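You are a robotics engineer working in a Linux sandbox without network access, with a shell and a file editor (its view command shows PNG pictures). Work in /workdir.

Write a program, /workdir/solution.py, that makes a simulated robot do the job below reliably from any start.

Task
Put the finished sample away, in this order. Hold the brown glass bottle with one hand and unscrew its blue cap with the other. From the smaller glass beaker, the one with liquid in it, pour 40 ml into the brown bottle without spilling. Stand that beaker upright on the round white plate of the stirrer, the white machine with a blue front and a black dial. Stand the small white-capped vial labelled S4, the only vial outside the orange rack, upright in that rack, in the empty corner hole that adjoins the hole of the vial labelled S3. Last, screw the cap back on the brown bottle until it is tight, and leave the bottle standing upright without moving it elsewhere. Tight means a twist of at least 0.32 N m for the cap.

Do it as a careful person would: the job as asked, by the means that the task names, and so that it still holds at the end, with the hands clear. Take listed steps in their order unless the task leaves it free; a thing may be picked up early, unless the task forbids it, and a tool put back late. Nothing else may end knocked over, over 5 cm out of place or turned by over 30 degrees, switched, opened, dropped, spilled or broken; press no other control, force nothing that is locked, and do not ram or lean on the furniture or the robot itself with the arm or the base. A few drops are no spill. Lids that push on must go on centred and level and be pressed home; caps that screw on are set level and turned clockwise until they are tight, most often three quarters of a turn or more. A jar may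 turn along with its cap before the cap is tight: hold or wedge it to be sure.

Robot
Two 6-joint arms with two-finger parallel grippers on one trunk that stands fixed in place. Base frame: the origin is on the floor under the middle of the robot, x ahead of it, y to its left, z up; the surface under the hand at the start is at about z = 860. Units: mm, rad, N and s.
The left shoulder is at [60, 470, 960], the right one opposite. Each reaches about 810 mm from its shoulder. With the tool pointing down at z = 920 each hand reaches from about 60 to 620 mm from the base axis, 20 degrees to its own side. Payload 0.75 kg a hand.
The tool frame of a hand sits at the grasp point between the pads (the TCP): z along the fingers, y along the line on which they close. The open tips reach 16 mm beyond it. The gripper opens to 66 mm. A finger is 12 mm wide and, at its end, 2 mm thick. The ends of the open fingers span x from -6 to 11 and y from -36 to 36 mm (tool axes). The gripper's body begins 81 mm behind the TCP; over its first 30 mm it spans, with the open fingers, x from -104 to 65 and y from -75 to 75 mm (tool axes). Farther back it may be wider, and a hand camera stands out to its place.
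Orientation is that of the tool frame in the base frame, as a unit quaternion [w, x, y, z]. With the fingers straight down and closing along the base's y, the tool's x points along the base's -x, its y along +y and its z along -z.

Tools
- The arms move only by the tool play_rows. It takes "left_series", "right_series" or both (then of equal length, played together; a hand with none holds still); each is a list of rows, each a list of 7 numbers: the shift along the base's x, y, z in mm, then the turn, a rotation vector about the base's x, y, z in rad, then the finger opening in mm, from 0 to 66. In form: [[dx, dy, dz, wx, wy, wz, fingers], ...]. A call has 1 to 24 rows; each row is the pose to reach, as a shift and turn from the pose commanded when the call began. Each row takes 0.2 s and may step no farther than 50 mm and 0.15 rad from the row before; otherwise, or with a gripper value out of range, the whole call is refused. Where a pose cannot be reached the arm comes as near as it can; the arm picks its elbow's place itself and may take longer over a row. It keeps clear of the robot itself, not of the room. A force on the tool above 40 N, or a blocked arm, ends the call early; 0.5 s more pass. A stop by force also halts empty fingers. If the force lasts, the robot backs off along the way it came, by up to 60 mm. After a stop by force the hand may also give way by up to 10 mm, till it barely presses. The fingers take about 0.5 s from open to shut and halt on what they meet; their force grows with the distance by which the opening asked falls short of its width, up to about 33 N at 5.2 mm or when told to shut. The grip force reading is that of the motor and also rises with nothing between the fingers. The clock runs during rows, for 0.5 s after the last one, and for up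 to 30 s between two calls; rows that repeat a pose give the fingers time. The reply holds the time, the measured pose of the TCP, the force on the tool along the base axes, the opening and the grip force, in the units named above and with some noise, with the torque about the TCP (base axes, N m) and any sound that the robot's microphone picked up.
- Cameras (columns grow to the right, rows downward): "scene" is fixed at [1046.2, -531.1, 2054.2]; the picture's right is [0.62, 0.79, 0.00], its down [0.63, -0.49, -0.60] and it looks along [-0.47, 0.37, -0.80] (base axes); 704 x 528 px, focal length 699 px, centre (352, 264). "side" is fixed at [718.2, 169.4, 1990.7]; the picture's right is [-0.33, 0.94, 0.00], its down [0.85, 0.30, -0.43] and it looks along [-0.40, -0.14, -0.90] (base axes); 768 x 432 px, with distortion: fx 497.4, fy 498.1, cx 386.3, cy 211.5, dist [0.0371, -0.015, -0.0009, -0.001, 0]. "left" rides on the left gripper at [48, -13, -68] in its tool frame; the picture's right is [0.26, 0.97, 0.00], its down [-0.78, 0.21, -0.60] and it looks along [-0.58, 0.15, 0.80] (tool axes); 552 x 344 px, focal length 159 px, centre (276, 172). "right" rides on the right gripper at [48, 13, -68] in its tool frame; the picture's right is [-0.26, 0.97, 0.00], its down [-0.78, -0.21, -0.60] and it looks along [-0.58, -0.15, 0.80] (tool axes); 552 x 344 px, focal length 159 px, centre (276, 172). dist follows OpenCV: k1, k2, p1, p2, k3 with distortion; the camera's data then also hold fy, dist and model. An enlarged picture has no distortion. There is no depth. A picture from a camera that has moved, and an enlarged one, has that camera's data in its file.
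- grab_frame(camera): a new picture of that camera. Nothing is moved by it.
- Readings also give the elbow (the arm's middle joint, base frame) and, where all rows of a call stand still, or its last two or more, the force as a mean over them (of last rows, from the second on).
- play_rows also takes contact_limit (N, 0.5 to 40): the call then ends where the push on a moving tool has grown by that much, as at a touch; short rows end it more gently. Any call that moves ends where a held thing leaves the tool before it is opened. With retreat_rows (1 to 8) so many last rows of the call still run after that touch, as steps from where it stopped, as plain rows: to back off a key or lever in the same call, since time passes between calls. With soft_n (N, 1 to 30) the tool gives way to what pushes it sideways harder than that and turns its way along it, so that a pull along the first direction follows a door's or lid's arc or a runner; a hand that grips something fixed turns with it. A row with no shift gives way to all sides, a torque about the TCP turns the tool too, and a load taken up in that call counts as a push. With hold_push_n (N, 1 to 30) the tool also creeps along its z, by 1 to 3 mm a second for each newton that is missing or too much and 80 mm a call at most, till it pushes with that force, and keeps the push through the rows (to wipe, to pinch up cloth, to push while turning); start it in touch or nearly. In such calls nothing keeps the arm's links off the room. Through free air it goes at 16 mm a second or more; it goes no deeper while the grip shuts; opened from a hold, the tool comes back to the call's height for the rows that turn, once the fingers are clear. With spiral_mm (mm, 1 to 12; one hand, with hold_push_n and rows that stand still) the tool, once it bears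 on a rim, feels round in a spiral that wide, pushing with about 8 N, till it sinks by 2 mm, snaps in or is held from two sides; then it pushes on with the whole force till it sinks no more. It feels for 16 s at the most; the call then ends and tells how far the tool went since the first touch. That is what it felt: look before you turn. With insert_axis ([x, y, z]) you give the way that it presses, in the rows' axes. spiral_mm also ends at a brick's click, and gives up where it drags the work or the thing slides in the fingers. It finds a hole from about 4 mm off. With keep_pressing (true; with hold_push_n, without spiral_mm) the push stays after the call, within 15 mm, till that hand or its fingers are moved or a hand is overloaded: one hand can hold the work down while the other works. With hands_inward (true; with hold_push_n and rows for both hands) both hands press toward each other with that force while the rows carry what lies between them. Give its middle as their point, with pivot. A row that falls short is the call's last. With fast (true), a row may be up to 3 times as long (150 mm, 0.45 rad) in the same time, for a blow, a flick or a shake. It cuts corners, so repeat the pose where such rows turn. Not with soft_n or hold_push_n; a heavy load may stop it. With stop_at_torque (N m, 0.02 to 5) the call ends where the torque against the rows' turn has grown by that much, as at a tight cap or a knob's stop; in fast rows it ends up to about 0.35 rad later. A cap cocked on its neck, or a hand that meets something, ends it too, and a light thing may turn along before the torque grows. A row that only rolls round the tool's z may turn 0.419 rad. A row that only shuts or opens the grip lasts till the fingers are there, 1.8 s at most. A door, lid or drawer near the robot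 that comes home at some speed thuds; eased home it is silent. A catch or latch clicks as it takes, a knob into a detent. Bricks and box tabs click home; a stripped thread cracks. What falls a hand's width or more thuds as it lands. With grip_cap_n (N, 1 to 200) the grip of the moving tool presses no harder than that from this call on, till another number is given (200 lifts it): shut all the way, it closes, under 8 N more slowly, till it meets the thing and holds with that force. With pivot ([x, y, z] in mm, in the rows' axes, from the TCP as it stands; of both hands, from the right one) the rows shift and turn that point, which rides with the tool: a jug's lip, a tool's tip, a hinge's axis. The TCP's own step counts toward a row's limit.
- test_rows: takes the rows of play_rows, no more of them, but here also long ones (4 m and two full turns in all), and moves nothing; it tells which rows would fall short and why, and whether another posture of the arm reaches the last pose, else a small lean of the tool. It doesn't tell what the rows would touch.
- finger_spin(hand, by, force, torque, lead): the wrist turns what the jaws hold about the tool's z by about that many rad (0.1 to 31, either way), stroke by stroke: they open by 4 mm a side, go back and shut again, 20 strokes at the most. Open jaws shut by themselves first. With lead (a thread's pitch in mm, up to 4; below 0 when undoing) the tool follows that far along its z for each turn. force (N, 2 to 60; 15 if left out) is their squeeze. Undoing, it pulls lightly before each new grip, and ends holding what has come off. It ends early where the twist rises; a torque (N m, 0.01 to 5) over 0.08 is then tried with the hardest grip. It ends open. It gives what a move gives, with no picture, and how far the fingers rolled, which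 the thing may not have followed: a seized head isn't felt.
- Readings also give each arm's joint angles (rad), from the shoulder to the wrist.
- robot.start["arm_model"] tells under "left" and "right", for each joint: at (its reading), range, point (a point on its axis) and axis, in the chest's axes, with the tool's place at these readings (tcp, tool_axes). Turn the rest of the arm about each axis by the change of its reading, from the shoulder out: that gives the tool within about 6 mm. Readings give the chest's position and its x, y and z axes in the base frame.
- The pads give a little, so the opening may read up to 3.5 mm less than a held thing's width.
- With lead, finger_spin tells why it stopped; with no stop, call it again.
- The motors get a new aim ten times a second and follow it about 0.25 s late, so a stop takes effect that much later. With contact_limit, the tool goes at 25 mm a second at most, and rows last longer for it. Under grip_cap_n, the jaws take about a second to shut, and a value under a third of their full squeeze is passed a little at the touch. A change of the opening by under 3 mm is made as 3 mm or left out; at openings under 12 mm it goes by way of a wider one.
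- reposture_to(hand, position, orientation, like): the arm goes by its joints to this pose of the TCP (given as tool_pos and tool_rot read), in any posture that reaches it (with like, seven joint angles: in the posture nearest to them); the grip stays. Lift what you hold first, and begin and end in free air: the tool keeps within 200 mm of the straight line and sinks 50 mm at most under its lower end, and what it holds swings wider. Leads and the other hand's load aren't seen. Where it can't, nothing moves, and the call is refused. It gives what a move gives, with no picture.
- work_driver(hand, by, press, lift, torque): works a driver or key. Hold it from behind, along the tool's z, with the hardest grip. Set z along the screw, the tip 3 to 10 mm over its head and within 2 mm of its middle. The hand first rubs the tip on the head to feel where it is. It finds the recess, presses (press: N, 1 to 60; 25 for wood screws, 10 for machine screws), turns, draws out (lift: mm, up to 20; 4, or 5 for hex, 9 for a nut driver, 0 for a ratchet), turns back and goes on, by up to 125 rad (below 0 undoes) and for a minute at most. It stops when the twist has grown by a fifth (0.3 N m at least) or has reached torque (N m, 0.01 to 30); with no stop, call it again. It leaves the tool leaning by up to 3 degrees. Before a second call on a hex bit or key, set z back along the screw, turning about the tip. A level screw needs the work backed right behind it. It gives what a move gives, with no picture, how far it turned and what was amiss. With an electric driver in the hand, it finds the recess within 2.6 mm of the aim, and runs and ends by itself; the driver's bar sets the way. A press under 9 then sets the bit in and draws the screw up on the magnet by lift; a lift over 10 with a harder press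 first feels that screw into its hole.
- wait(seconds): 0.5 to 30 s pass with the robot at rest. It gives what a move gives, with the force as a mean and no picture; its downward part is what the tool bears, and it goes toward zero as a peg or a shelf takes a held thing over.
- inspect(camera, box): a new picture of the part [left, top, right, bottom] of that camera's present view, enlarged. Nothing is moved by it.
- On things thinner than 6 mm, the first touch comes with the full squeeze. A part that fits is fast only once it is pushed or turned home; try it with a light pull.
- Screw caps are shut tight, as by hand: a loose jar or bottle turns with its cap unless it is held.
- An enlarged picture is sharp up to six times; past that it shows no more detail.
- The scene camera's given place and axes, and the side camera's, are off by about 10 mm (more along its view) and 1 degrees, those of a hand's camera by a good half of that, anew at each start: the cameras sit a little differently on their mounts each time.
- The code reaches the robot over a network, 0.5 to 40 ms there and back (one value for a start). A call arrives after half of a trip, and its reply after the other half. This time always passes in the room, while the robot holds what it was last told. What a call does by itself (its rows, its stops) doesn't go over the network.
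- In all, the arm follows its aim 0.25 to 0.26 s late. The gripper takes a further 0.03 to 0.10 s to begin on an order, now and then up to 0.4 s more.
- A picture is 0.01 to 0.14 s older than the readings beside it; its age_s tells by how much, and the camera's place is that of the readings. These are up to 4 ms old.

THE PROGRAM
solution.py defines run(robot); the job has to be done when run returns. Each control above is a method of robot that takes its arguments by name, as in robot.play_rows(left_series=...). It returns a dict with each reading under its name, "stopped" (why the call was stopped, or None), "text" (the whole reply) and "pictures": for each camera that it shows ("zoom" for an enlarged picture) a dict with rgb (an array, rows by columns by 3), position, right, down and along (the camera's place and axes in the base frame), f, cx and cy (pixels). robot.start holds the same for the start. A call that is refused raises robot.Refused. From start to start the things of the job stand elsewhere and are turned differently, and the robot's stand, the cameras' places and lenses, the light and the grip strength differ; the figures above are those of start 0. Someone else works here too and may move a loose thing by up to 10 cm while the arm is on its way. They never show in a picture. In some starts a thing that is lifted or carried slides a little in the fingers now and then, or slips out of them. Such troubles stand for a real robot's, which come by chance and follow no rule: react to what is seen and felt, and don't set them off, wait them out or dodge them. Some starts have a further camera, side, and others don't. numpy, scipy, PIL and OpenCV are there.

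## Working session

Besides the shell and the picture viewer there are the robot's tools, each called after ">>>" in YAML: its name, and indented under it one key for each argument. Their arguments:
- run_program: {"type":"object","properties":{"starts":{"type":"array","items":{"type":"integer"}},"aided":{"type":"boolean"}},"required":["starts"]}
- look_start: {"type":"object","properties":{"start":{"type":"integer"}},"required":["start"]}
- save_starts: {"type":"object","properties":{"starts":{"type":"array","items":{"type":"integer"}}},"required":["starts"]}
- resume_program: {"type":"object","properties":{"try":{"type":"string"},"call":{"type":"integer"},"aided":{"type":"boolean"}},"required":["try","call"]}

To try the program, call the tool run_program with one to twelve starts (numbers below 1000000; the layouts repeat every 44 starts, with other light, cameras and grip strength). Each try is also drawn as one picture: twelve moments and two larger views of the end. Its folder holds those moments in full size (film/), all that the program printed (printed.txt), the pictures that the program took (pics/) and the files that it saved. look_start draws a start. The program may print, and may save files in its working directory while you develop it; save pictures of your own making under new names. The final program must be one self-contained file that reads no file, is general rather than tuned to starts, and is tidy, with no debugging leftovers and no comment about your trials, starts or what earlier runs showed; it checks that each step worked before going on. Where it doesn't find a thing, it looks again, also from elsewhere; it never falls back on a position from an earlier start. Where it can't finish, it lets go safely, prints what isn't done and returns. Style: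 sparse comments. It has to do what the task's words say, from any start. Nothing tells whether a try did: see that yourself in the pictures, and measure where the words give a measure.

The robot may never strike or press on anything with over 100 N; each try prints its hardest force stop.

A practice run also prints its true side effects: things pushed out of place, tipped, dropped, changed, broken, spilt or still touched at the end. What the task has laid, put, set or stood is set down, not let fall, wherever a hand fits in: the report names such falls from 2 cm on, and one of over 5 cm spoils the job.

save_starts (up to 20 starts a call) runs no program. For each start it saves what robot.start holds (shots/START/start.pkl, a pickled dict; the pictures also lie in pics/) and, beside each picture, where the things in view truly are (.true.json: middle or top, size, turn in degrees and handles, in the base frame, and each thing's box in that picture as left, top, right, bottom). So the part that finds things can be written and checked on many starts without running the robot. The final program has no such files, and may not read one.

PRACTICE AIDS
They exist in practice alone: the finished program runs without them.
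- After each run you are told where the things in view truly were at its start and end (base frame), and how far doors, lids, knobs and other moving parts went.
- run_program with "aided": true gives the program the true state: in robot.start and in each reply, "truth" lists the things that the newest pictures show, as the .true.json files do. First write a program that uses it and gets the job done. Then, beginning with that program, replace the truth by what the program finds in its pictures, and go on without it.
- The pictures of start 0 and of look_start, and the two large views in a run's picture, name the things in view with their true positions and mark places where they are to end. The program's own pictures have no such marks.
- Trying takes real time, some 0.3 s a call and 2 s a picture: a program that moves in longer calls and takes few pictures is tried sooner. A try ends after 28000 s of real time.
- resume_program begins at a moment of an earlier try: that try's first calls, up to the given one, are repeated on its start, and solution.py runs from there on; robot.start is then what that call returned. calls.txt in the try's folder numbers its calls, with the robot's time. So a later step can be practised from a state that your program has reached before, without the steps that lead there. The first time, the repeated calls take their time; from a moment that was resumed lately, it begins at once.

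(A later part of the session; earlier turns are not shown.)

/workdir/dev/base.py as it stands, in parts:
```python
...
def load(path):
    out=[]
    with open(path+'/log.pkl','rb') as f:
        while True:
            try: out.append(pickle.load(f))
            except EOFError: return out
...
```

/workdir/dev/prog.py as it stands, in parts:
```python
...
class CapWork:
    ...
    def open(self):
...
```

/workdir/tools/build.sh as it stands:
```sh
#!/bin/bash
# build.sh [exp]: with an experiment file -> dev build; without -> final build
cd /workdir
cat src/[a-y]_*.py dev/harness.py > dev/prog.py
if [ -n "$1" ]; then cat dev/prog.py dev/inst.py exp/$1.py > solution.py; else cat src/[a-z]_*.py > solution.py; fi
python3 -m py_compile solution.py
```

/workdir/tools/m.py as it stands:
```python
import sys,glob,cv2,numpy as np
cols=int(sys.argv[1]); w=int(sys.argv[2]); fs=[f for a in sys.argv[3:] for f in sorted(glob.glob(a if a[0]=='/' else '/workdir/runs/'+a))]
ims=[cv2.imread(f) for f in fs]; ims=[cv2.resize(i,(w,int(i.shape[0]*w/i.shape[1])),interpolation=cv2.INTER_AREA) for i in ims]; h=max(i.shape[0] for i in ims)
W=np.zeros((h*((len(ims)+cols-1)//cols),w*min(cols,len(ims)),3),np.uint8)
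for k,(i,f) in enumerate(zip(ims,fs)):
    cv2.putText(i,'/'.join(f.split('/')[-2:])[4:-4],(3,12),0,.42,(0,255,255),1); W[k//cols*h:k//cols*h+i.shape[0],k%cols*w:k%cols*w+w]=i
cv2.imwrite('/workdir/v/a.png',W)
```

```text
truly, at the start (base frame, mm): lab bottle middle [352.0, -205.0, 928.0], turned 8.0 degrees; small beaker middle [368.0, -353.0, 896.0], turned -58.0 degrees; stirrer plate top [650.0, -270.0, 930.0], turned -90.0 degrees; sample vial middle [350.0, -50.0, 888.0], turned -90.0 degrees; vial rack back third hole top [533.0, -16.0, 864.0], turned -87.0 degrees; cap middle [352.0, -205.0, 989.0], turned 8.0 degrees; fluorescence detector ex key middle [550.0, 510.0, 999.0], slid to -0.0 (shut 0.0, open 1.0); fluorescence detector digit three key middle [550.0, 527.0, 999.0], slid to -0.0 (shut 0.0, open 1.0); fluorescence detector zero key middle [551.0, 490.0, 992.0], slid to -0.0 (shut 0.0, open 1.0); fluorescence detector digit two key middle [549.0, 544.0, 999.0], slid to -0.0 (shut 0.0, open 1.0); fluorescence detector digit one key middle [549.0, 560.0, 999.0], slid to -0.0 (shut 0.0, open 1.0); fluorescence detector read key middle [551.0, 490.0, 961.0], slid to -0.0 (shut 0.0, open 1.0); fluorescence detector ok key middle [550.0, 518.0, 953.0], slid to -0.0 (shut 0.0, open 1.0); cell lid middle [644.0, 361.0, 1059.0], turned to -0.0 degrees (shut 0.0, open 120.0); medium beaker middle [485.0, -260.0, 907.0], turned -70.0 degrees; sponge middle [475.0, -400.0, 873.0]
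truly, at the end (base frame, mm): lab bottle middle [350.0, -202.0, 928.0], turned 7.0 degrees; small beaker middle [649.0, -269.0, 966.0], turned -53.0 degrees; stirrer plate top [650.0, -270.0, 930.0], turned -90.0 degrees; sample vial middle [534.0, -16.0, 892.0], turned -75.0 degrees; vial rack back third hole top [533.0, -16.0, 864.0], turned -87.0 degrees; cap middle [350.0, -202.0, 989.0], turned -56.0 degrees; fluorescence detector ex key middle [550.0, 510.0, 999.0], slid to -0.0 (shut 0.0, open 1.0); fluorescence detector zero key middle [551.0, 490.0, 992.0], slid to -0.0 (shut 0.0, open 1.0); fluorescence detector digit three key middle [550.0, 527.0, 999.0], slid to -0.0 (shut 0.0, open 1.0); fluorescence detector digit two key middle [549.0, 544.0, 999.0], slid to -0.0 (shut 0.0, open 1.0); measuring cylinder middle [490.0, -590.0, 985.0], turned -90.0 degrees; fluorescence detector digit one key middle [549.0, 560.0, 999.0], slid to -0.0 (shut 0.0, open 1.0); fluorescence detector read key middle [551.0, 490.0, 961.0], slid to -0.0 (shut 0.0, open 1.0); sponge middle [475.0, -400.0, 873.0]; fluorescence detector ok key middle [550.0, 518.0, 953.0], slid to -0.0 (shut 0.0, open 1.0); mixer cup middle [580.0, -480.0, 951.0], slid to -0.0 (shut 0.0, open 4.0)
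truly, parts that move: fluorescence detector ex key slides from 0 (shut) to 1 (open) mm: -0 at the start, -0 to -0 on the way, -0 at the end; fluorescence detector digit three key slides from 0 (shut) to 1 (open) mm: -0 at the start, -0 to -0 on the way, -0 at the end; fluorescence detector zero key slides from 0 (shut) to 1 (open) mm: -0 at the start, -0 to -0 on the way, -0 at the end; fluorescence detector digit two key slides from 0 (shut) to 1 (open) mm: -0 at the start, -0 to -0 on the way, -0 at the end; fluorescence detector digit one key slides from 0 (shut) to 1 (open) mm: -0 at the start, -0 to -0 on the way, -0 at the end; fluorescence detector read key slides from 0 (shut) to 1 (open) mm: -0 at the start, -0 to -0 on the way, -0 at the end; fluorescence detector ok key slides from 0 (shut) to 1 (open) mm: -0 at the start, -0 to -0 on the way, -0 at the end; cell lid turns from 0 (shut) to 120 (open) degrees: -0 at the start, -0 to -0 on the way, -0 at the end
Poured 39.7 ml.
All done.

start 316: the program ran to its end; ended at 763 s after 457 calls; force stops 0; side effects: none; picture: runs/064_start316/film.png
truly, at the start (base frame, mm): lab bottle middle [344.0, -157.0, 928.0], turned -132.0 degrees; small beaker middle [407.0, -262.0, 896.0], turned -42.0 degrees; stirrer plate top [700.0, -170.0, 930.0], turned -90.0 degrees; sample vial middle [400.0, 50.0, 888.0], turned -90.0 degrees; vial rack back third hole top [583.0, 84.0, 864.0], turned -87.0 degrees; cap middle [344.0, -157.0, 989.0], turned -132.0 degrees; fluorescence detector zero key middle [601.0, 591.0, 992.0], slid to -0.0 (shut 0.0, open 1.0); fluorescence detector read key middle [601.0, 591.0, 961.0], slid to -0.0 (shut 0.0, open 1.0); fluorescence detector ok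 key middle [600.0, 619.0, 953.0], slid to -0.0 (shut 0.0, open 1.0); cell lid middle [694.0, 461.0, 1059.0], turned to -0.0 degrees (shut 0.0, open 120.0); medium beaker middle [535.0, -160.0, 907.0], turned -70.0 degrees; glass syringe middle [537.0, 324.0, 865.0], turned 86.0 degrees; vial cap middle [400.0, 50.0, 914.0], turned -90.0 degrees; sponge middle [525.0, -300.0, 873.0]; sealed reference cell middle [608.0, 339.0, 891.0], turned -94.0 degrees; sealed reference cell middle [606.0, 313.0, 891.0], turned -94.0 degrees
truly, at the end (base frame, mm): lab bottle middle [341.0, -155.0, 928.0], turned -132.0 degrees; small beaker middle [697.0, -169.0, 966.0], turned -34.0 degrees; stirrer plate top [700.0, -170.0, 930.0], turned -90.0 degrees; sample vial middle [585.0, 83.0, 892.0], turned -75.0 degrees; vial rack back third hole top [583.0, 84.0, 864.0], turned -87.0 degrees; measuring cylinder middle [540.0, -490.0, 985.0], turned -90.0 degrees; cap middle [341.0, -155.0, 989.0], turned -179.0 degrees; fluorescence detector zero key middle [601.0, 591.0, 992.0], slid to -0.0 (shut 0.0, open 1.0); sponge middle [525.0, -300.0, 873.0]; fluorescence detector read key middle [601.0, 591.0, 961.0], slid to -0.0 (shut 0.0, open 1.0); glass syringe middle [537.0, 324.0, 865.0], turned 86.0 degrees; mixer cup middle [630.0, -380.0, 951.0], slid to -0.0 (shut 0.0, open 4.0); cell lid middle [694.0, 461.0, 1059.0], turned to -0.0 degrees (shut 0.0, open 120.0); jar lid middle [535.0, -670.0, 929.0], turned -100.0 degrees; weighing dish middle [538.0, -585.0, 871.0], turned -90.0 degrees; fluorescence detector ok key middle [600.0, 619.0, 953.0], slid to -0.0 (shut 0.0, open 1.0)
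truly, parts that move: fluorescence detector zero key slides from 0 (shut) to 1 (open) mm: -0 at the start, -0 to -0 on the way, -0 at the end; fluorescence detector read key slides from 0 (shut) to 1 (open) mm: -0 at the start, -0 to -0 on the way, -0 at the end; fluorescence detector ok key slides from 0 (shut) to 1 (open) mm: -0 at the start, -0 to -0 on the way, -0 at the end; cell lid turns from 0 (shut) to 120 (open) degrees: -0 at the start, -0 to -0 on the way, -0 at the end; stirrer dial turns from 0 (shut) to 180 (open) degrees: 0 at the start, 0 to 0 on the way, 0 at the end; mixer cup slides from 0 (shut) to 4 (open) mm: -0 at the start, -0 to -0 on the way, -0 at the end; syringe plunger slides from 0 (shut) to 60 (open) mm: -0 at the start, -0 to -0 on the way, -0 at the end; spare computer power button slides from 0 (shut) to 2 (open) mm: -0 at the start, -0 to -0 on the way, -0 at the end
Trouble in pouring 40 ml: the small beaker has slid in the fingers.
Poured 39.7 ml.
All done.

start 317: the program ran to its end; ended at 719 s after 417 calls; force stops 0; side effects: none; picture: runs/064_start317/film.png
truly, at the start (base frame, mm): lab bottle middle [362.0, -53.0, 928.0], turned -29.0 degrees; small beaker middle [412.0, -175.0, 896.0], turned 137.0 degrees; stirrer plate top [700.0, -120.0, 930.0], turned -90.0 degrees; sample vial middle [400.0, 100.0, 888.0], turned -90.0 degrees; vial rack back third hole top [583.0, 134.0, 864.0], turned -87.0 degrees; measuring cylinder middle [540.0, -440.0, 985.0], turned -90.0 degrees; jar lid middle [535.0, -620.0, 929.0], turned -100.0 degrees; weighing dish middle [538.0, -535.0, 871.0], turned -90.0 degrees; fluorescence detector zero key middle [601.0, 641.0, 992.0], slid to -0.0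 (shut 0.0, open 1.0); salt jar middle [535.0, -620.0, 896.0], turned -100.0 degrees; glass syringe middle [537.0, 374.0, 865.0], turned 86.0 degrees; fluorescence detector read key middle [601.0, 641.0, 961.0], slid to -0.0 (shut 0.0, open 1.0); cell lid middle [694.0, 511.0, 1059.0], turned to -0.0 degrees (shut 0.0, open 120.0); bottle cap middle [560.0, -735.0, 983.0], turned -80.0 degrees; syringe plunger middle [531.0, 296.0, 865.0], slid to -0.0 (shut 0.0, open 60.0); mixer cup middle [630.0, -330.0, 951.0], slid to -0.0 (shut 0.0, open 4.0)
truly, at the end (base frame, mm): lab bottle middle [359.0, -46.0, 928.0], turned -26.0 degrees; small beaker middle [697.0, -121.0, 966.0], turned 131.0 degrees; stirrer plate top [700.0, -120.0, 930.0], turned -90.0 degrees; sample vial middle [585.0, 133.0, 892.0], turned -76.0 degrees; vial rack back third hole top [583.0, 134.0, 864.0], turned -87.0 degrees; measuring cylinder middle [540.0, -440.0, 985.0], turned -90.0 degrees; jar lid middle [535.0, -620.0, 929.0], turned -100.0 degrees; weighing dish middle [538.0, -535.0, 871.0], turned -90.0 degrees; glass syringe middle [537.0, 374.0, 865.0], turned 86.0 degrees; mixer cup middle [630.0, -330.0, 951.0], slid to -0.0 (shut 0.0, open 4.0); sponge middle [525.0, -250.0, 873.0]; salt jar middle [535.0, -620.0, 896.0], turned -100.0 degrees; syringe plunger middle [531.0, 296.0, 865.0], slid to -0.0 (shut 0.0, open 60.0); vial cap middle [537.0, 216.0, 918.0], turned -100.0 degrees; fluorescence detector zero key middle [601.0, 641.0, 992.0], slid to -0.0 (shut 0.0, open 1.0); sealed reference cell middle [608.0, 389.0, 891.0], turned -94.0 degrees
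truly, parts that move: fluorescence detector zero key slides from 0 (shut) to 1 (open) mm: -0 at the start, -0 to -0 on the way, -0 at the end; fluorescence detector read key slides from 0 (shut) to 1 (open) mm: -0 at the start, -0 to -0 on the way, -0 at the end; cell lid turns from 0 (shut) to 120 (open) degrees: -0 at the start, -0 to -0 on the way, -0 at the end; syringe plunger slides from 0 (shut) to 60 (open) mm: -0 at the start, -0 to -0 on the way, -0 at the end; mixer cup slides from 0 (shut) to 4 (open) mm: -0 at the start, -0 to -0 on the way, -0 at the end; fluorescence detector ok key slides from 0 (shut) to 1 (open) mm: -0 at the start, -0 to -0 on the way, -0 at the end; tare key slides from 0 (shut) to 2 (open) mm: -0 at the start, -0 to -0 on the way, -0 at the end; stirrer dial turns from 0 (shut) to 180 (open) degrees: 0 at the start, 0 to 0 on the way, 0 at the end
Poured 42.0 ml.
All done.

start 318: the program ran to its end; ended at 715 s after 421 calls; force stops 0; side effects: none; picture: runs/064_start318/film.png
truly, at the start (base frame, mm): lab bottle middle [316.0, -110.0, 928.0], turned 26.0 degrees; small beaker middle [415.0, -247.0, 896.0], turned -63.0 degrees; stirrer plate top [700.0, -170.0, 930.0], turned -90.0 degrees; sample vial middle [400.0, 50.0, 888.0], turned -90.0 degrees; vial rack back third hole top [583.0, 84.0, 864.0], turned -87.0 degrees; cap middle [316.0, -110.0, 989.0], turned 26.0 degrees; fluorescence detector zero key middle [601.0, 590.0, 992.0], slid to -0.0 (shut 0.0, open 1.0); fluorescence detector read key middle [601.0, 590.0, 961.0], slid to -0.0 (shut 0.0, open 1.0); medium beaker middle [535.0, -160.0, 907.0], turned -70.0 degrees; vial cap middle [400.0, 50.0, 914.0], turned -90.0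 degrees; fluorescence detector ok key middle [600.0, 618.0, 953.0], slid to -0.0 (shut 0.0, open 1.0); cell lid middle [694.0, 461.0, 1059.0], turned to -0.0 degrees (shut 0.0, open 120.0); glass syringe middle [537.0, 324.0, 865.0], turned 86.0 degrees; sponge middle [525.0, -300.0, 873.0]; bottle cap middle [650.0, -45.0, 1023.0], turned -90.0 degrees; stirrer dial middle [586.0, -209.0, 894.0], turned to 0.0 degrees (shut 0.0, open 180.0)
truly, at the end (base frame, mm): lab bottle middle [313.0, -104.0, 928.0], turned 30.0 degrees; small beaker middle [698.0, -169.0, 966.0], turned -71.0 degrees; stirrer plate top [700.0, -170.0, 930.0], turned -90.0 degrees; sample vial middle [585.0, 86.0, 892.0], turned -76.0 degrees; vial rack back third hole top [583.0, 84.0, 864.0], turned -87.0 degrees; measuring cylinder middle [540.0, -490.0, 985.0], turned -90.0 degrees; fluorescence detector zero key middle [601.0, 590.0, 992.0], slid to -0.0 (shut 0.0, open 1.0); cap middle [313.0, -104.0, 989.0], turned -22.0 degrees; sponge middle [525.0, -300.0, 873.0]; mixer cup middle [630.0, -380.0, 951.0], slid to -0.0 (shut 0.0, open 4.0); fluorescence detector read key middle [601.0, 590.0, 961.0], slid to -0.0 (shut 0.0, open 1.0); glass syringe middle [537.0, 324.0, 865.0], turned 86.0 degrees; weighing dish middle [538.0, -585.0, 871.0], turned -90.0 degrees; jar lid middle [535.0, -670.0, 929.0], turned -100.0 degrees; cell lid middle [694.0, 461.0, 1059.0], turned to -0.0 degrees (shut 0.0, open 120.0); fluorescence detector ok key middle [600.0, 618.0, 953.0], slid to -0.0 (shut 0.0, open 1.0)
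truly, parts that move: fluorescence detector zero key slides from 0 (shut) to 1 (open) mm: -0 at the start, -0 to -0 on the way, -0 at the end; fluorescence detector read key slides from 0 (shut) to 1 (open) mm: -0 at the start, -0 to -0 on the way, -0 at the end; fluorescence detector ok key slides from 0 (shut) to 1 (open) mm: -0 at the start, -0 to -0 on the way, -0 at the end; cell lid turns from 0 (shut) to 120 (open) degrees: -0 at the start, -0 to -0 on the way, -0 at the end; stirrer dial turns from 0 (shut) to 180 (open) degrees: 0 at the start, 0 to 0 on the way, 0 at the end; mixer cup slides from 0 (shut) to 4 (open) mm: -0 at the start, -0 to -0 on the way, -0 at the end; spare eject button slides from 0 (shut) to 2 (open) mm: -0 at the start, -0 to -0 on the way, -0 at the end; spare computer power button slides from 0 (shut) to 2 (open) mm: -0 at the start, -0 to -0 on the way, -0 at the end
Poured 40.8 ml.
All done.

start 319: the program ran to its end; ended at 1079 s after 599 calls; force stops 0; side effects: none; picture: runs/064_start319/film.png
truly, at the start (base frame, mm): lab bottle middle [425.0, -2.0, 928.0], turned -142.0 degrees; small beaker middle [435.0, -213.0, 896.0], turned -28.0 degrees; stirrer plate top [700.0, -120.0, 930.0], turned -90.0 degrees; sample vial middle [400.0, 100.0, 888.0], turned -90.0 degrees; vial rack back third hole top [583.0, 134.0, 864.0], turned -87.0 degrees; measuring cylinder middle [540.0, -440.0, 985.0], turned -90.0 degrees; jar lid middle [535.0, -620.0, 929.0], turned -100.0 degrees; weighing dish middle [538.0, -535.0, 871.0], turned -90.0 degrees; fluorescence detector zero key middle [601.0, 641.0, 992.0], slid to -0.0 (shut 0.0, open 1.0); salt jar middle [535.0, -620.0, 896.0], turned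 -100.0 degrees; glass syringe middle [537.0, 374.0, 865.0], turned 86.0 degrees; fluorescence detector read key middle [601.0, 641.0, 961.0], slid to -0.0 (shut 0.0, open 1.0); cell lid middle [694.0, 511.0, 1059.0], turned to -0.0 degrees (shut 0.0, open 120.0); bottle cap middle [560.0, -735.0, 983.0], turned -80.0 degrees; mixer cup middle [630.0, -330.0, 951.0], slid to -0.0 (shut 0.0, open 4.0); fluorescence detector ok key middle [600.0, 669.0, 953.0], slid to -0.0 (shut 0.0, open 1.0)
truly, at the end (base frame, mm): lab bottle middle [426.0, -4.0, 928.0], turned -150.0 degrees; small beaker middle [697.0, -118.0, 966.0], turned -37.0 degrees; stirrer plate top [700.0, -120.0, 930.0], turned -90.0 degrees; sample vial middle [584.0, 132.0, 892.0], turned -75.0 degrees; vial rack back third hole top [583.0, 134.0, 864.0], turned -87.0 degrees; measuring cylinder middle [540.0, -440.0, 985.0], turned -90.0 degrees; jar lid middle [535.0, -620.0, 929.0], turned -100.0 degrees; glass syringe middle [537.0, 374.0, 865.0], turned 86.0 degrees; weighing dish middle [538.0, -535.0, 871.0], turned -90.0 degrees; syringe plunger middle [531.0, 296.0, 865.0], slid to -0.0 (shut 0.0, open 60.0); vial cap middle [537.0, 216.0, 918.0], turned -100.0 degrees; mixer cup middle [630.0, -330.0, 951.0], slid to -0.0 (shut 0.0, open 4.0); fluorescence detector zero key middle [601.0, 641.0, 992.0], slid to -0.0 (shut 0.0, open 1.0); sealed reference cell middle [608.0, 389.0, 891.0], turned -94.0 degrees; salt jar middle [535.0, -620.0, 896.0], turned -100.0 degrees; sealed reference cell middle [606.0, 363.0, 891.0], turned -94.0 degrees
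truly, parts that move: fluorescence detector zero key slides from 0 (shut) to 1 (open) mm: -0 at the start, -0 to -0 on the way, -0 at the end; fluorescence detector read key slides from 0 (shut) to 1 (open) mm: -0 at the start, -0 to -0 on the way, -0 at the end; cell lid turns from 0 (shut) to 120 (open) degrees: -0 at the start, -0 to -0 on the way, -0 at the end; mixer cup slides from 0 (shut) to 4 (open) mm: -0 at the start, -0 to -0 on the way, -0 at the end; fluorescence detector ok key slides from 0 (shut) to 1 (open) mm: -0 at the start, -0 to -0 on the way, -0 at the end; tare key slides from 0 (shut) to 2 (open) mm: -0 at the start, -0 to -0 on the way, -0 at the end; stirrer dial turns from 0 (shut) to 180 (open) degrees: 0 at the start, 0 to 0 on the way, 0 at the end; spare eject button slides from 0 (shut) to 2 (open) mm: -0 at the start, -0 to -0 on the way, -0 at the end
Trouble in pouring 40 ml: the right hand is held up.
Poured 41.5 ml.
Trouble in standing vial S4 in the rack: the bottle is no longer where it was.
All done.

start 320: the program ran to its end; ended at 775 s after 468 calls; force stops 0; side effects: none; picture: runs/064_start320/film.png
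truly, at the start (base frame, mm): lab bottle middle [349.0, -109.0, 928.0], turned 161.0 degrees; small beaker middle [377.0, -206.0, 896.0], turned 101.0 degrees; stirrer plate top [700.0, -120.0, 930.0], turned -90.0 degrees; sample vial middle [400.0, 100.0, 888.0], turned -90.0 degrees; vial rack back third hole top [583.0, 134.0, 864.0], turned -87.0 degrees; cap middle [349.0, -109.0, 989.0], turned 161.0 degrees; fluorescence detector zero key middle [601.0, 640.0, 992.0], slid to -0.0 (shut 0.0, open 1.0); glass syringe middle [537.0, 374.0, 865.0], turned 86.0 degrees; medium beaker middle [535.0, -110.0, 907.0], turned -70.0 degrees; fluorescence detector read key middle [601.0, 640.0, 961.0], slid to -0.0 (shut 0.0, open 1.0); cell lid middle [694.0, 511.0, 1059.0], turned to -0.0 degrees (shut 0.0, open 120.0); sponge middle [525.0, -250.0, 873.0]; fluorescence detector ok key middle [600.0, 668.0, 953.0], slid to -0.0 (shut 0.0, open 1.0); syringe plunger middle [531.0, 296.0, 865.0], slid to -0.0 (shut 0.0, open 60.0); sealed reference cell middle [608.0, 389.0, 891.0], turned -94.0 degrees; sealed reference cell middle [606.0, 363.0, 891.0], turned -94.0 degrees
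truly, at the end (base frame, mm): lab bottle middle [347.0, -106.0, 928.0], turned 161.0 degrees; small beaker middle [703.0, -118.0, 966.0], turned 90.0 degrees; stirrer plate top [700.0, -120.0, 930.0], turned -90.0 degrees; sample vial middle [583.0, 132.0, 892.0], turned -76.0 degrees; vial rack back third hole top [583.0, 134.0, 864.0], turned -87.0 degrees; measuring cylinder middle [540.0, -440.0, 985.0], turned -90.0 degrees; jar lid middle [535.0, -620.0, 929.0], turned -100.0 degrees; glass syringe middle [537.0, 374.0, 865.0], turned 86.0 degrees; cap middle [347.0, -106.0, 989.0], turned 100.0 degrees; weighing dish middle [538.0, -535.0, 871.0], turned -90.0 degrees; syringe plunger middle [531.0, 296.0, 865.0], slid to -0.0 (shut 0.0, open 60.0); vial cap middle [537.0, 216.0, 918.0], turned -100.0 degrees; salt jar middle [535.0, -620.0, 896.0], turned -100.0 degrees; mixer cup middle [630.0, -330.0, 951.0], slid to -0.0 (shut 0.0, open 4.0); fluorescence detector zero key middle [601.0, 640.0, 992.0], slid to -0.0 (shut 0.0, open 1.0); sealed reference cell middle [608.0, 389.0, 891.0], turned -94.0 degrees
truly, parts that move: fluorescence detector zero key slides from 0 (shut) to 1 (open) mm: -0 at the start, -0 to -0 on the way, -0 at the end; fluorescence detector read key slides from 0 (shut) to 1 (open) mm: -0 at the start, -0 to -0 on the way, -0 at the end; cell lid turns from 0 (shut) to 120 (open) degrees: -0 at the start, -0 to -0 on the way, -0 at the end; fluorescence detector ok key slides from 0 (shut) to 1 (open) mm: -0 at the start, -0 to -0 on the way, -0 at the end; syringe plunger slides from 0 (shut) to 60 (open) mm: -0 at the start, -0 to -0 on the way, -0 at the end; stirrer dial turns from 0 (shut) to 180 (open) degrees: 0 at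 the start, 0 to 0 on the way, 0 at the end; mixer cup slides from 0 (shut) to 4 (open) mm: -0 at the start, -0 to -0 on the way, -0 at the end; spare eject button slides from 0 (shut) to 2 (open) mm: -0 at the start, -0 to -0 on the way, -0 at the end
Poured 40.3 ml.
All done.

start 321: the program ran to its end; ended at 880 s after 486 calls; force stops 0; side effects: none; picture: runs/064_start321/film.png
truly, at the start (base frame, mm): lab bottle middle [439.0, 2.0, 928.0], turned -6.0 degrees; small beaker middle [418.0, -193.0, 896.0], turned 119.0 degrees; stirrer plate top [700.0, -120.0, 930.0], turned -90.0 degrees; sample vial middle [400.0, 100.0, 888.0], turned -90.0 degrees; vial rack back third hole top [583.0, 134.0, 864.0], turned -87.0 degrees; measuring cylinder middle [540.0, -440.0, 985.0], turned -90.0 degrees; jar lid middle [535.0, -620.0, 929.0], turned -100.0 degrees; weighing dish middle [538.0, -535.0, 871.0], turned -90.0 degrees; fluorescence detector zero key middle [601.0, 641.0, 992.0], slid to -0.0 (shut 0.0, open 1.0); salt jar middle [535.0, -620.0, 896.0], turned -100.0 degrees; glass syringe middle [537.0, 374.0, 865.0], turned 86.0 degrees; fluorescence detector read key middle [601.0, 641.0, 961.0], slid to -0.0 (shut 0.0, open 1.0); cell lid middle [694.0, 511.0, 1059.0], turned to -0.0 degrees (shut 0.0, open 120.0); bottle cap middle [560.0, -735.0, 983.0], turned -80.0 degrees; syringe plunger middle [531.0, 296.0, 865.0], slid to -0.0 (shut 0.0, open 60.0); sealed reference cell middle [608.0, 389.0, 891.0], turned -94.0 degrees
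truly, at the end (base frame, mm): lab bottle middle [439.0, 0.0, 928.0], turned -3.0 degrees; small beaker middle [697.0, -121.0, 966.0], turned 107.0 degrees; stirrer plate top [700.0, -120.0, 930.0], turned -90.0 degrees; sample vial middle [583.0, 132.0, 892.0], turned -75.0 degrees; vial rack back third hole top [583.0, 134.0, 864.0], turned -87.0 degrees; measuring cylinder middle [540.0, -440.0, 985.0], turned -90.0 degrees; glass syringe middle [537.0, 374.0, 865.0], turned 86.0 degrees; jar lid middle [535.0, -620.0, 929.0], turned -100.0 degrees; weighing dish middle [538.0, -535.0, 871.0], turned -90.0 degrees; syringe plunger middle [531.0, 296.0, 865.0], slid to -0.0 (shut 0.0, open 60.0); fluorescence detector zero key middle [601.0, 641.0, 992.0], slid to -0.0 (shut 0.0, open 1.0); vial cap middle [537.0, 216.0, 918.0], turned -100.0 degrees; sealed reference cell middle [608.0, 389.0, 891.0], turned -94.0 degrees; mixer cup middle [630.0, -330.0, 951.0], slid to -0.0 (shut 0.0, open 4.0); sealed reference cell middle [606.0, 363.0, 891.0], turned -94.0 degrees; cell lid middle [694.0, 511.0, 1059.0], turned to -0.0 degrees (shut 0.0, open 120.0)
truly, parts that move: fluorescence detector zero key slides from 0 (shut) to 1 (open) mm: -0 at the start, -0 to -0 on the way, -0 at the end; fluorescence detector read key slides from 0 (shut) to 1 (open) mm: -0 at the start, -0 to -0 on the way, -0 at the end; cell lid turns from 0 (shut) to 120 (open) degrees: -0 at the start, -0 to -0 on the way, -0 at the end; syringe plunger slides from 0 (shut) to 60 (open) mm: -0 at the start, -0 to -0 on the way, -0 at the end; mixer cup slides from 0 (shut) to 4 (open) mm: -0 at the start, -0 to -0 on the way, -0 at the end; fluorescence detector ok key slides from 0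 (shut) to 1 (open) mm: -0 at the start, -0 to -0 on the way, -0 at the end; stirrer dial turns from 0 (shut) to 180 (open) degrees: 0 at the start, 0 to 0 on the way, 0 at the end; spare eject button slides from 0 (shut) to 2 (open) mm: -0 at the start, -0 to -0 on the way, -0 at the end
Poured 39.9 ml.
All done.

start 322: the program ran to its end; ended at 860 s after 464 calls; force stops 0; side effects: none; picture: runs/064_start322/film.png
truly, at the start (base frame, mm): lab bottle middle [358.0, 28.0, 928.0], turned -110.0 degrees; small beaker middle [430.0, -183.0, 896.0], turned -81.0 degrees; stirrer plate top [700.0, -120.0, 930.0], turned -90.0 degrees; sample vial middle [400.0, 100.0, 888.0], turned -90.0 degrees; vial rack back third hole top [583.0, 134.0, 864.0], turned -87.0 degrees; cap middle [358.0, 28.0, 989.0], turned -110.0 degrees; vial cap middle [400.0, 100.0, 914.0], turned -90.0 degrees; vial cap middle [541.0, 132.0, 918.0], turned -84.0 degrees; vial cap middle [539.0, 174.0, 918.0], turned -92.0 degrees; vial cap middle [537.0, 216.0, 918.0], turned -100.0 degrees; medium beaker middle [535.0, -110.0, 907.0], turned -70.0 degrees; sample vial middle [541.0, 132.0, 892.0], turned -84.0 degrees; sample vial middle [539.0, 174.0, 892.0], turned -92.0 degrees; sample vial middle [537.0, 216.0, 892.0], turned -100.0 degrees; vial cap middle [581.0, 176.0, 918.0], turned -76.0 degrees; spare eject button middle [686.0, 80.0, 1216.0], slid to -0.0 (shut 0.0, open 2.0)
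truly, at the end (base frame, mm): lab bottle middle [359.0, 26.0, 928.0], turned -107.0 degrees; small beaker middle [696.0, -119.0, 966.0], turned -93.0 degrees; stirrer plate top [700.0, -120.0, 930.0], turned -90.0 degrees; sample vial middle [585.0, 135.0, 892.0], turned -46.0 degrees; vial rack back third hole top [583.0, 134.0, 864.0], turned -87.0 degrees; measuring cylinder middle [540.0, -440.0, 985.0], turned -90.0 degrees; jar lid middle [535.0, -620.0, 929.0], turned -100.0 degrees; glass syringe middle [537.0, 374.0, 865.0], turned 86.0 degrees; weighing dish middle [538.0, -535.0, 871.0], turned -90.0 degrees; syringe plunger middle [531.0, 296.0, 865.0], slid to -0.0 (shut 0.0, open 60.0); vial cap middle [537.0, 216.0, 918.0], turned -100.0 degrees; mixer cup middle [630.0, -330.0, 951.0], slid to -0.0 (shut 0.0, open 4.0); salt jar middle [535.0, -620.0, 896.0], turned -100.0 degrees; sealed reference cell middle [608.0, 389.0, 891.0], turned -94.0 degrees; sealed reference cell middle [606.0, 363.0, 891.0], turned -94.0 degrees; sponge middle [525.0, -250.0, 873.0]
truly, parts that move: spare eject button slides from 0 (shut) to 2 (open) mm: -0 at the start, -0 to -0 on the way, -0 at the end; cell lid turns from 0 (shut) to 120 (open) degrees: -0 at the start, -0 to -0 on the way, -0 at the end; syringe plunger slides from 0 (shut) to 60 (open) mm: -0 at the start, -0 to -0 on the way, -0 at the end; mixer cup slides from 0 (shut) to 4 (open) mm: -0 at the start, -0 to -0 on the way, -0 at the end; stirrer dial turns from 0 (shut) to 180 (open) degrees: 0 at the start, 0 to 0 on the way, 0 at the end; fluorescence detector zero key slides from 0 (shut) to 1 (open) mm: -0 at the start, -0 to -0 on the way, -0 at the end; spare computer power button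 slides from 0 (shut) to 2 (open) mm: -0 at the start, -0 to -0 on the way, -0 at the end; top lab drawer unit drawer slides from 0 (shut) to 455 (open) mm: 0 at the start, 0 to 0 on the way, 0 at the end
Poured 38.6 ml.
All done.

start 323: the program ran to its end; ended at 725 s after 425 calls; force stops 0; side effects: none; picture: runs/064_start323/film.png
truly, at the start (base frame, mm): lab bottle middle [361.0, -63.0, 928.0], turned -158.0 degrees; small beaker middle [419.0, -216.0, 896.0], turned 146.0 degrees; stirrer plate top [700.0, -120.0, 930.0], turned -90.0 degrees; sample vial middle [400.0, 100.0, 888.0], turned -90.0 degrees; vial rack back third hole top [583.0, 134.0, 864.0], turned -87.0 degrees; measuring cylinder middle [540.0, -440.0, 985.0], turned -90.0 degrees; jar lid middle [535.0, -620.0, 929.0], turned -100.0 degrees; weighing dish middle [538.0, -535.0, 871.0], turned -90.0 degrees; fluorescence detector zero key middle [601.0, 641.0, 992.0], slid to -0.0 (shut 0.0, open 1.0); salt jar middle [535.0, -620.0, 896.0], turned -100.0 degrees; glass syringe middle [537.0, 374.0, 865.0], turned 86.0 degrees; fluorescence detector read key middle [601.0, 641.0, 961.0], slid to -0.0 (shut 0.0, open 1.0); cell lid middle [694.0, 511.0, 1059.0], turned to -0.0 degrees (shut 0.0, open 120.0); mixer cup middle [630.0, -330.0, 951.0], slid to -0.0 (shut 0.0, open 4.0); syringe plunger middle [531.0, 296.0, 865.0], slid to -0.0 (shut 0.0, open 60.0); fluorescence detector ok key middle [600.0, 669.0, 953.0], slid to -0.0 (shut 0.0, open 1.0)
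truly, at the end (base frame, mm): lab bottle middle [356.0, -63.0, 928.0], turned -161.0 degrees; small beaker middle [700.0, -120.0, 966.0], turned 139.0 degrees; stirrer plate top [700.0, -120.0, 930.0], turned -90.0 degrees; sample vial middle [584.0, 132.0, 892.0], turned -75.0 degrees; vial rack back third hole top [583.0, 134.0, 864.0], turned -87.0 degrees; measuring cylinder middle [540.0, -440.0, 985.0], turned -90.0 degrees; jar lid middle [535.0, -620.0, 929.0], turned -100.0 degrees; weighing dish middle [538.0, -535.0, 871.0], turned -90.0 degrees; glass syringe middle [537.0, 374.0, 865.0], turned 86.0 degrees; mixer cup middle [630.0, -330.0, 951.0], slid to -0.0 (shut 0.0, open 4.0); salt jar middle [535.0, -620.0, 896.0], turned -100.0 degrees; sponge middle [525.0, -250.0, 873.0]; syringe plunger middle [531.0, 296.0, 865.0], slid to -0.0 (shut 0.0, open 60.0); fluorescence detector zero key middle [601.0, 641.0, 992.0], slid to -0.0 (shut 0.0, open 1.0); vial cap middle [537.0, 216.0, 918.0], turned -100.0 degrees; sealed reference cell middle [608.0, 389.0, 891.0], turned -94.0 degrees
truly, parts that move: fluorescence detector zero key slides from 0 (shut) to 1 (open) mm: -0 at the start, -0 to -0 on the way, -0 at the end; fluorescence detector read key slides from 0 (shut) to 1 (open) mm: -0 at the start, -0 to -0 on the way, -0 at the end; cell lid turns from 0 (shut) to 120 (open) degrees: -0 at the start, -0 to -0 on the way, -0 at the end; mixer cup slides from 0 (shut) to 4 (open) mm: -0 at the start, -0 to -0 on the way, -0 at the end; syringe plunger slides from 0 (shut) to 60 (open) mm: -0 at the start, -0 to -0 on the way, -0 at the end; fluorescence detector ok key slides from 0 (shut) to 1 (open) mm: -0 at the start, -0 to -0 on the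 way, -0 at the end; tare key slides from 0 (shut) to 2 (open) mm: -0 at the start, -0 to -0 on the way, -0 at the end; stirrer dial turns from 0 (shut) to 180 (open) degrees: 0 at the start, 0 to 0 on the way, 0 at the end
Poured 40.4 ml.
All done.
```

View /workdir/runs/064_start314/film.png

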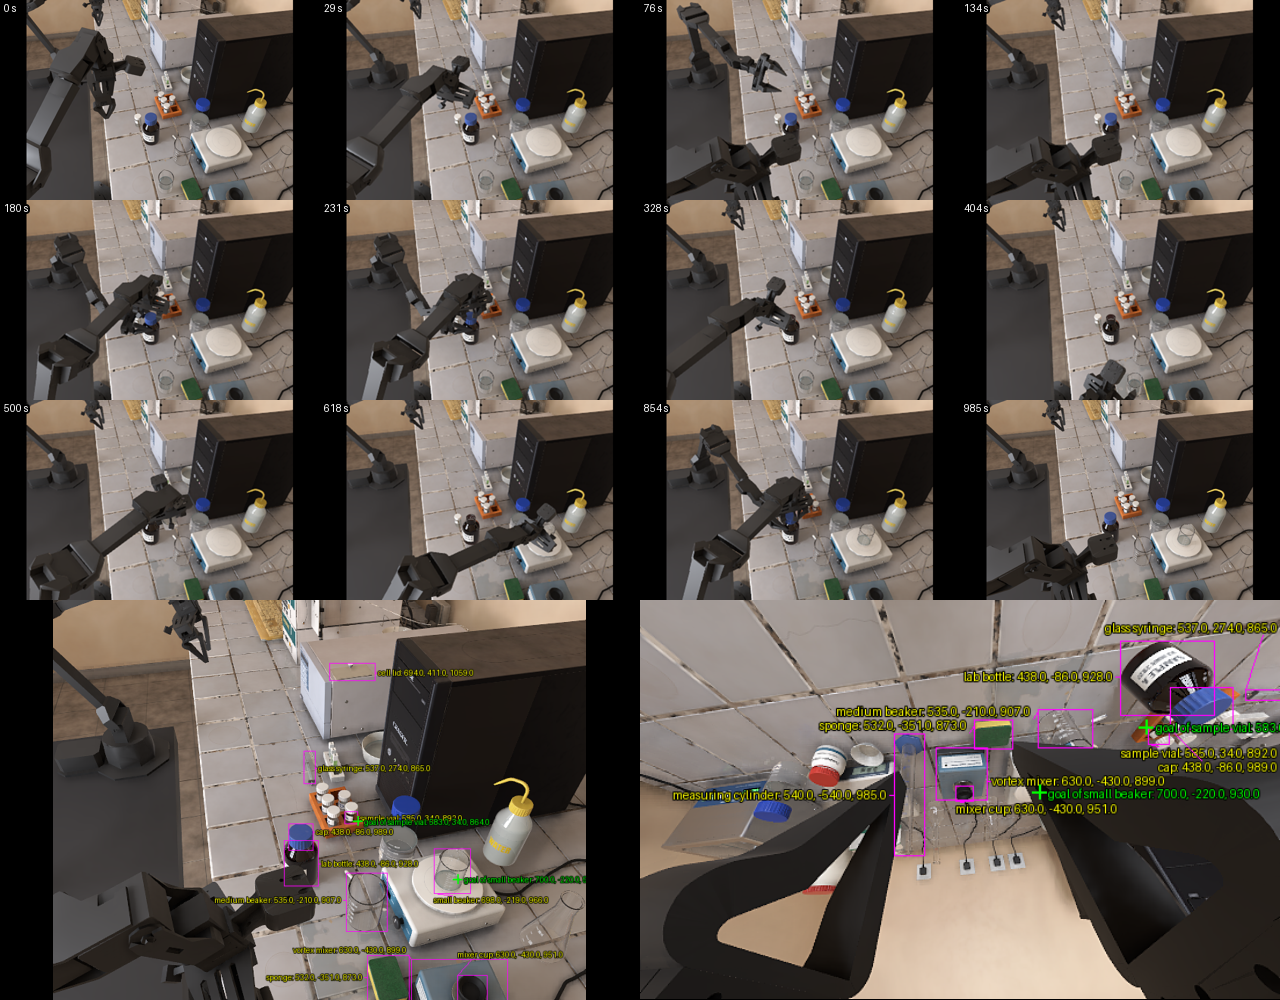

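```bash
cd /workdir && ls runs/064_start314 | head; cat tools/pn.sh; tools/pn.sh 064_start314 140 260 | tr '\n' ';' | cut -c1-4000
```

```text
calls.txt
film
film.png
pics
printed.txt
solution.py
#!/bin/bash
# pn.sh run from to: calls with picture names
cd /workdir/runs/$1
python3 - $2 $3 <<'P'
import sys,glob,os
pics=iter(sorted(os.path.basename(f)[:3] for f in glob.glob('pics/*zoom.png'))); out=[]
for l in open('calls.txt'):
    w=l.split()
    if not w or not w[0].isdigit(): continue
    s='%s:%s %s'%(w[0],w[1],'#'+next(pics,'?') if w[3]=='inspect' else w[3][:4]+' '.join(w[4:]))
    if int(sys.argv[1])<=int(w[0])<=int(sys.argv[2]): out.append(s)
print(' | '.join(out))
P
140:327.8 #168 | 141:329.0 play | 142:329.0 #170 | 143:329.8 play | 144:332.2 play | 145:332.2 #173 | 146:334.0 play | 147:334.0 #175 | 148:334.1 #176 | 149:336.2 play | 150:336.3 #178 | 151:336.4 #179 | 152:336.4 #180 | 153:339.3 play | 154:339.4 #182 | 155:341.4 play | 156:341.4 #184 | 157:344.0 wait | 158:344.0 #186 | 159:345.8 play | 160:348.2 play | 161:350.1 play | 162:351.6 play | 163:353.6 play | 164:353.7 #193 | 165:356.1 play | 166:357.2 play | 167:358.0 play | 168:360.0 play | 169:361.8 play | 170:364.3 play | 171:365.5 play | 172:368.8 play | 173:368.9 #203 | 174:372.1 play | 175:375.4 play | 176:375.5 #206 | 177:376.3 play | 178:378.6 play | 179:378.7 #209 | 180:380.4 play | 181:380.5 #211 | 182:380.5 #212 | 183:382.4 play | 184:383.9 play | 185:386.5 play | 186:386.5 #217 | 187:388.9 play | 188:388.9 #219 | 189:391.3 play | 190:391.3 #221 | 191:391.4 #222 | 192:394.2 play | 193:394.2 #224 | 194:396.0 play | 195:396.0 #226 | 196:396.1 #227 | 197:398.3 play | 198:398.3 #229 | 199:398.4 #230 | 200:398.5 #231 | 201:404.1 play | 202:404.1 #233 | 203:406.3 play | 204:406.4 #236 | 205:406.4 #237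 | 206:408.2 play | 207:410.6 play | 208:412.5 play | 209:414.5 play | 210:415.8 play | 211:417.8 play | 212:417.8 #244 | 213:419.4 play | 214:420.2 play | 215:422.0 play | 216:426.4 play | 217:426.4 #250 | 218:426.5 #251 | 219:429.0 play | 220:430.9 play | 221:432.9 play | 222:434.8 play | 223:436.8 play | 224:437.7 play | 225:438.5 play | 226:440.6 play | 227:442.4 play | 228:443.3 play | 229:445.1 play | 230:446.8 play | 231:449.8 play | 232:450.5 play | 233:453.9 play | 234:453.9 #268 | 235:457.1 play | 236:460.5 play | 237:460.6 #271 | 238:461.4 play | 239:463.7 play | 240:463.8 #274 | 241:465.5 play | 242:465.6 #276 | 243:465.6 #277 | 244:467.8 play | 245:467.9 #279 | 246:467.9 #280 | 247:468.0 #281 | 248:473.5 play | 249:473.6 #284 | 250:475.7 play | 251:475.8 #286 | 252:475.9 #287 | 253:477.8 play | 254:479.7 play | 255:482.1 play | 256:483.4 play | 257:485.4 play | 258:485.4 #293 | 259:487.6 play | 260:489.5 play;
```

```bash
cd /workdir && python3 tools/m.py 3 420 '064_start314/pics/186_zoom.png' '064_start314/pics/193_zoom.png' '064_start314/pics/203_zoom.png' '064_start314/pics/226_zoom.png' '064_start314/pics/244_zoom.png' '064_start314/pics/250_zoom.png'; ls runs/064_start314/pics | sed -n 60,100p | tr '\n' ' '; sed -n 160,172p runs/064_start314/calls.txt; tail -5 runs/064_start314/printed.txt
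```

```text
062_zoom.png 064_zoom.json 064_zoom.png 073_zoom.json 073_zoom.png 076_zoom.json 076_zoom.png 078_zoom.json 078_zoom.png 079_zoom.json 079_zoom.png 088_zoom.json 088_zoom.png 135_zoom.json 135_zoom.png 138_zoom.json 138_zoom.png 139_zoom.json 139_zoom.png 168_zoom.json 168_zoom.png 170_zoom.json 170_zoom.png 173_zoom.json 173_zoom.png 175_zoom.json 175_zoom.png 176_zoom.json 176_zoom.png 178_zoom.json 178_zoom.png 179_zoom.json 179_zoom.png 180_zoom.json 180_zoom.png 182_zoom.json 182_zoom.png 184_zoom.json 184_zoom.png 186_zoom.json 186_zoom.png 160 348.2 s play_rows
161 350.1 s play_rows
162 351.6 s play_rows
163 353.6 s play_rows
164 353.7 s inspect
165 356.1 s play_rows
166 357.2 s play_rows
167 358.0 s play_rows
168 360.0 s play_rows
169 361.8 s play_rows
170 364.3 s play_rows
171 365.5 s play_rows
172 368.8 s play_rows
Trouble in pouring 40 ml: the small beaker slipped from the right hand.
Trouble in pouring 40 ml: the small beaker has slid in the fingers.
Poured 38.7 ml.
All done.
```

View /workdir/v/a.png

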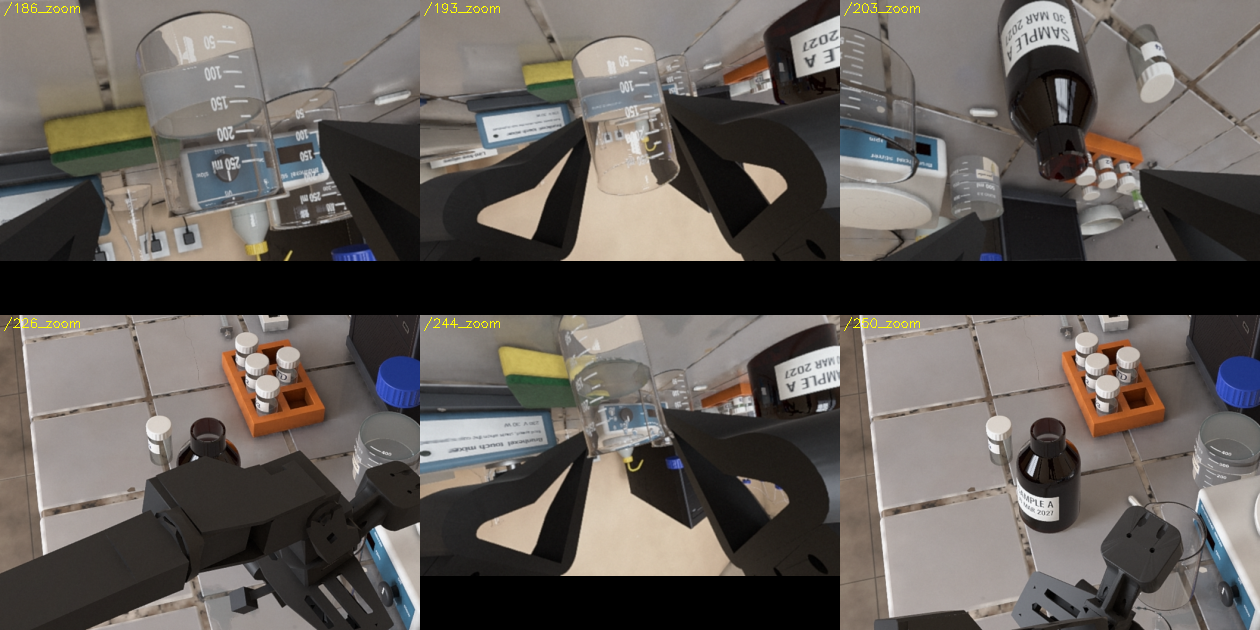

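```bash
cd /workdir/dev && python3 - <<'E'
import pickle
for run,ns in (('063_start207',(209,210,211,214,215)),('063_start208',(212,214,215,218,219))):
    f=open('/workdir/runs/%s/log.pkl'%run,'rb')
    while True:
        try: e=pickle.load(f)
        except EOFError: break
        if e['n'] in ns:
            o=e['out']; print(run,e['n'],[k for k in o if not k.startswith(('left','right'))]); t=o.get('text','')
            print('   ',[l for l in t.split('\n') if not l.startswith(('left_','right_','chest','t:'))][:6])
E
cat ../tools/res.sh; cat ../exp/f1.py | cut -c1-200 | tail -75
```

```text
063_start207 209 ['stopped', 'text', 't', 'chest position', 'chest axes', 'truth', 'pictures']
    ["right joints allow a turn about the tool's z of: [5.236, -2.094]"]
063_start207 210 ['stopped', 'text', 't', 'chest position', 'chest axes', 'truth', 'pictures']
    ["right hand out of reach, approached as far as the arm can: row 2 (row 2: the arm can't take that pose from this posture; short by 8.0 mm and 0.017 rad)", "right joints allow a turn about the tool's z of: [6.109, -2.443]"]
063_start207 211 ['stopped', 'text', 't', 'chest position', 'chest axes', 'truth', 'pictures']
    ["right hand out of reach, approached as far as the arm can: row 2 (row 2: the arm can't take that pose from this posture; short by 4.0 mm and 0.017 rad)", "right joints allow a turn about the tool's z of: [6.109, -2.443]"]
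063_start207 214 ['stopped', 'text', 't', 'chest position', 'chest axes', 'truth', 'pictures']
    ["right hand out of reach, approached as far as the arm can: row 1 (row 1: the arm can't take that pose from this posture; short by 3.0 mm and 0.0 rad)", "right joints allow a turn about the tool's z of: [6.109, -3.491]"]
063_start207 215 ['stopped', 'text', 't', 'chest position', 'chest axes', 'truth', 'pictures']
    ["right joints allow a turn about the tool's z of: [3.142, -3.142]"]
063_start208 212 ['stopped', 'text', 't', 'chest position', 'chest axes', 'truth', 'pictures']
    ["right joints allow a turn about the tool's z of: [4.887, -2.269]"]
063_start208 214 ['stopped', 'text', 't', 'chest position', 'chest axes', 'truth', 'pictures']
    ["right hand out of reach, approached as far as the arm can: row 1 (row 1: the arm can't take that pose from this posture; short by 4.0 mm and 0.0 rad)", "right joints allow a turn about the tool's z of: [4.887, -2.443]"]
063_start208 215 ['stopped', 'text', 't', 'chest position', 'chest axes', 'truth', 'pictures']
    ["right hand out of reach, approached as far as the arm can: row 2 (row 2: the arm can't take that pose from this posture; short by 9.0 mm and 0.0 rad)", "right joints allow a turn about the tool's z of: [5.236, -2.443]"]
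063_start208 218 ['stopped', 'text', 't', 'chest position', 'chest axes', 'truth', 'pictures']
    ["right hand out of reach, approached as far as the arm can: row 1 (row 1: the arm can't take that pose from this posture; short by 4.0 mm and 0.0 rad)", "right joints allow a turn about the tool's z of: [4.712, -3.316]"]
063_start208 219 ['stopped', 'text', 't', 'chest position', 'chest axes', 'truth', 'pictures']
    ["right joints allow a turn about the tool's z of: [2.967, -3.142]"]
#!/bin/bash
# res.sh [state]: set RESUME and build
cd /workdir
if [ -n "$1" ]; then sed -i "1s|.*|RESUME='$1'|" exp/f1.py; else sed -i "1s|.*|RESUME=None|" exp/f1.py; fi
tools/build.sh f1; head -1 exp/f1.py; grep -c '^def run' solution.py
RESUME=None
AT=None
def run(robot):
    r=G['r']=Log(robot); G['keep']=True
    if RESUME: k0,(job,caps,pouring,racking)=restore(r,RESUME)
    else: k0=0; job=Job(r); caps,pouring,racking=CapWork(job),Pouring(job),Racking(job)
    if RESUME and AT:
        r.n=AT; job.right.call('wait',seconds=0.5)
        for h in job.hands: h.aim=h.q
        job.withdraw()
    def survey():
        job.survey(); say(*[fmt(t.name,t.place) for t in job.things])
    steps=[survey,caps.open,pouring.pour,pouring.stand,racking.stow,caps.close]
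    for k,step in list(enumerate(steps))[k0:]:
        say('=====',k,step.__name__)
        for again in range(6):
            try:
                if again and job.bottle.place is not None: job.look_at(job.right,job.bottle); job.rest(job.right)
                step(); break
            except Exception as e:
                say(traceback.format_exc()); print('FAIL',step.__name__,r.n,repr(e))
                if not isinstance(e,Failed): return
                if not any(job.withdraw() for _ in range(3)): return
        else: return
        light(job); save(r,'s%d'%(k+1),(k+1,(job,caps,pouring,racking)))
    print('DONE',G.get('ml'),G.get('tw'),G.get('screwed'))
```

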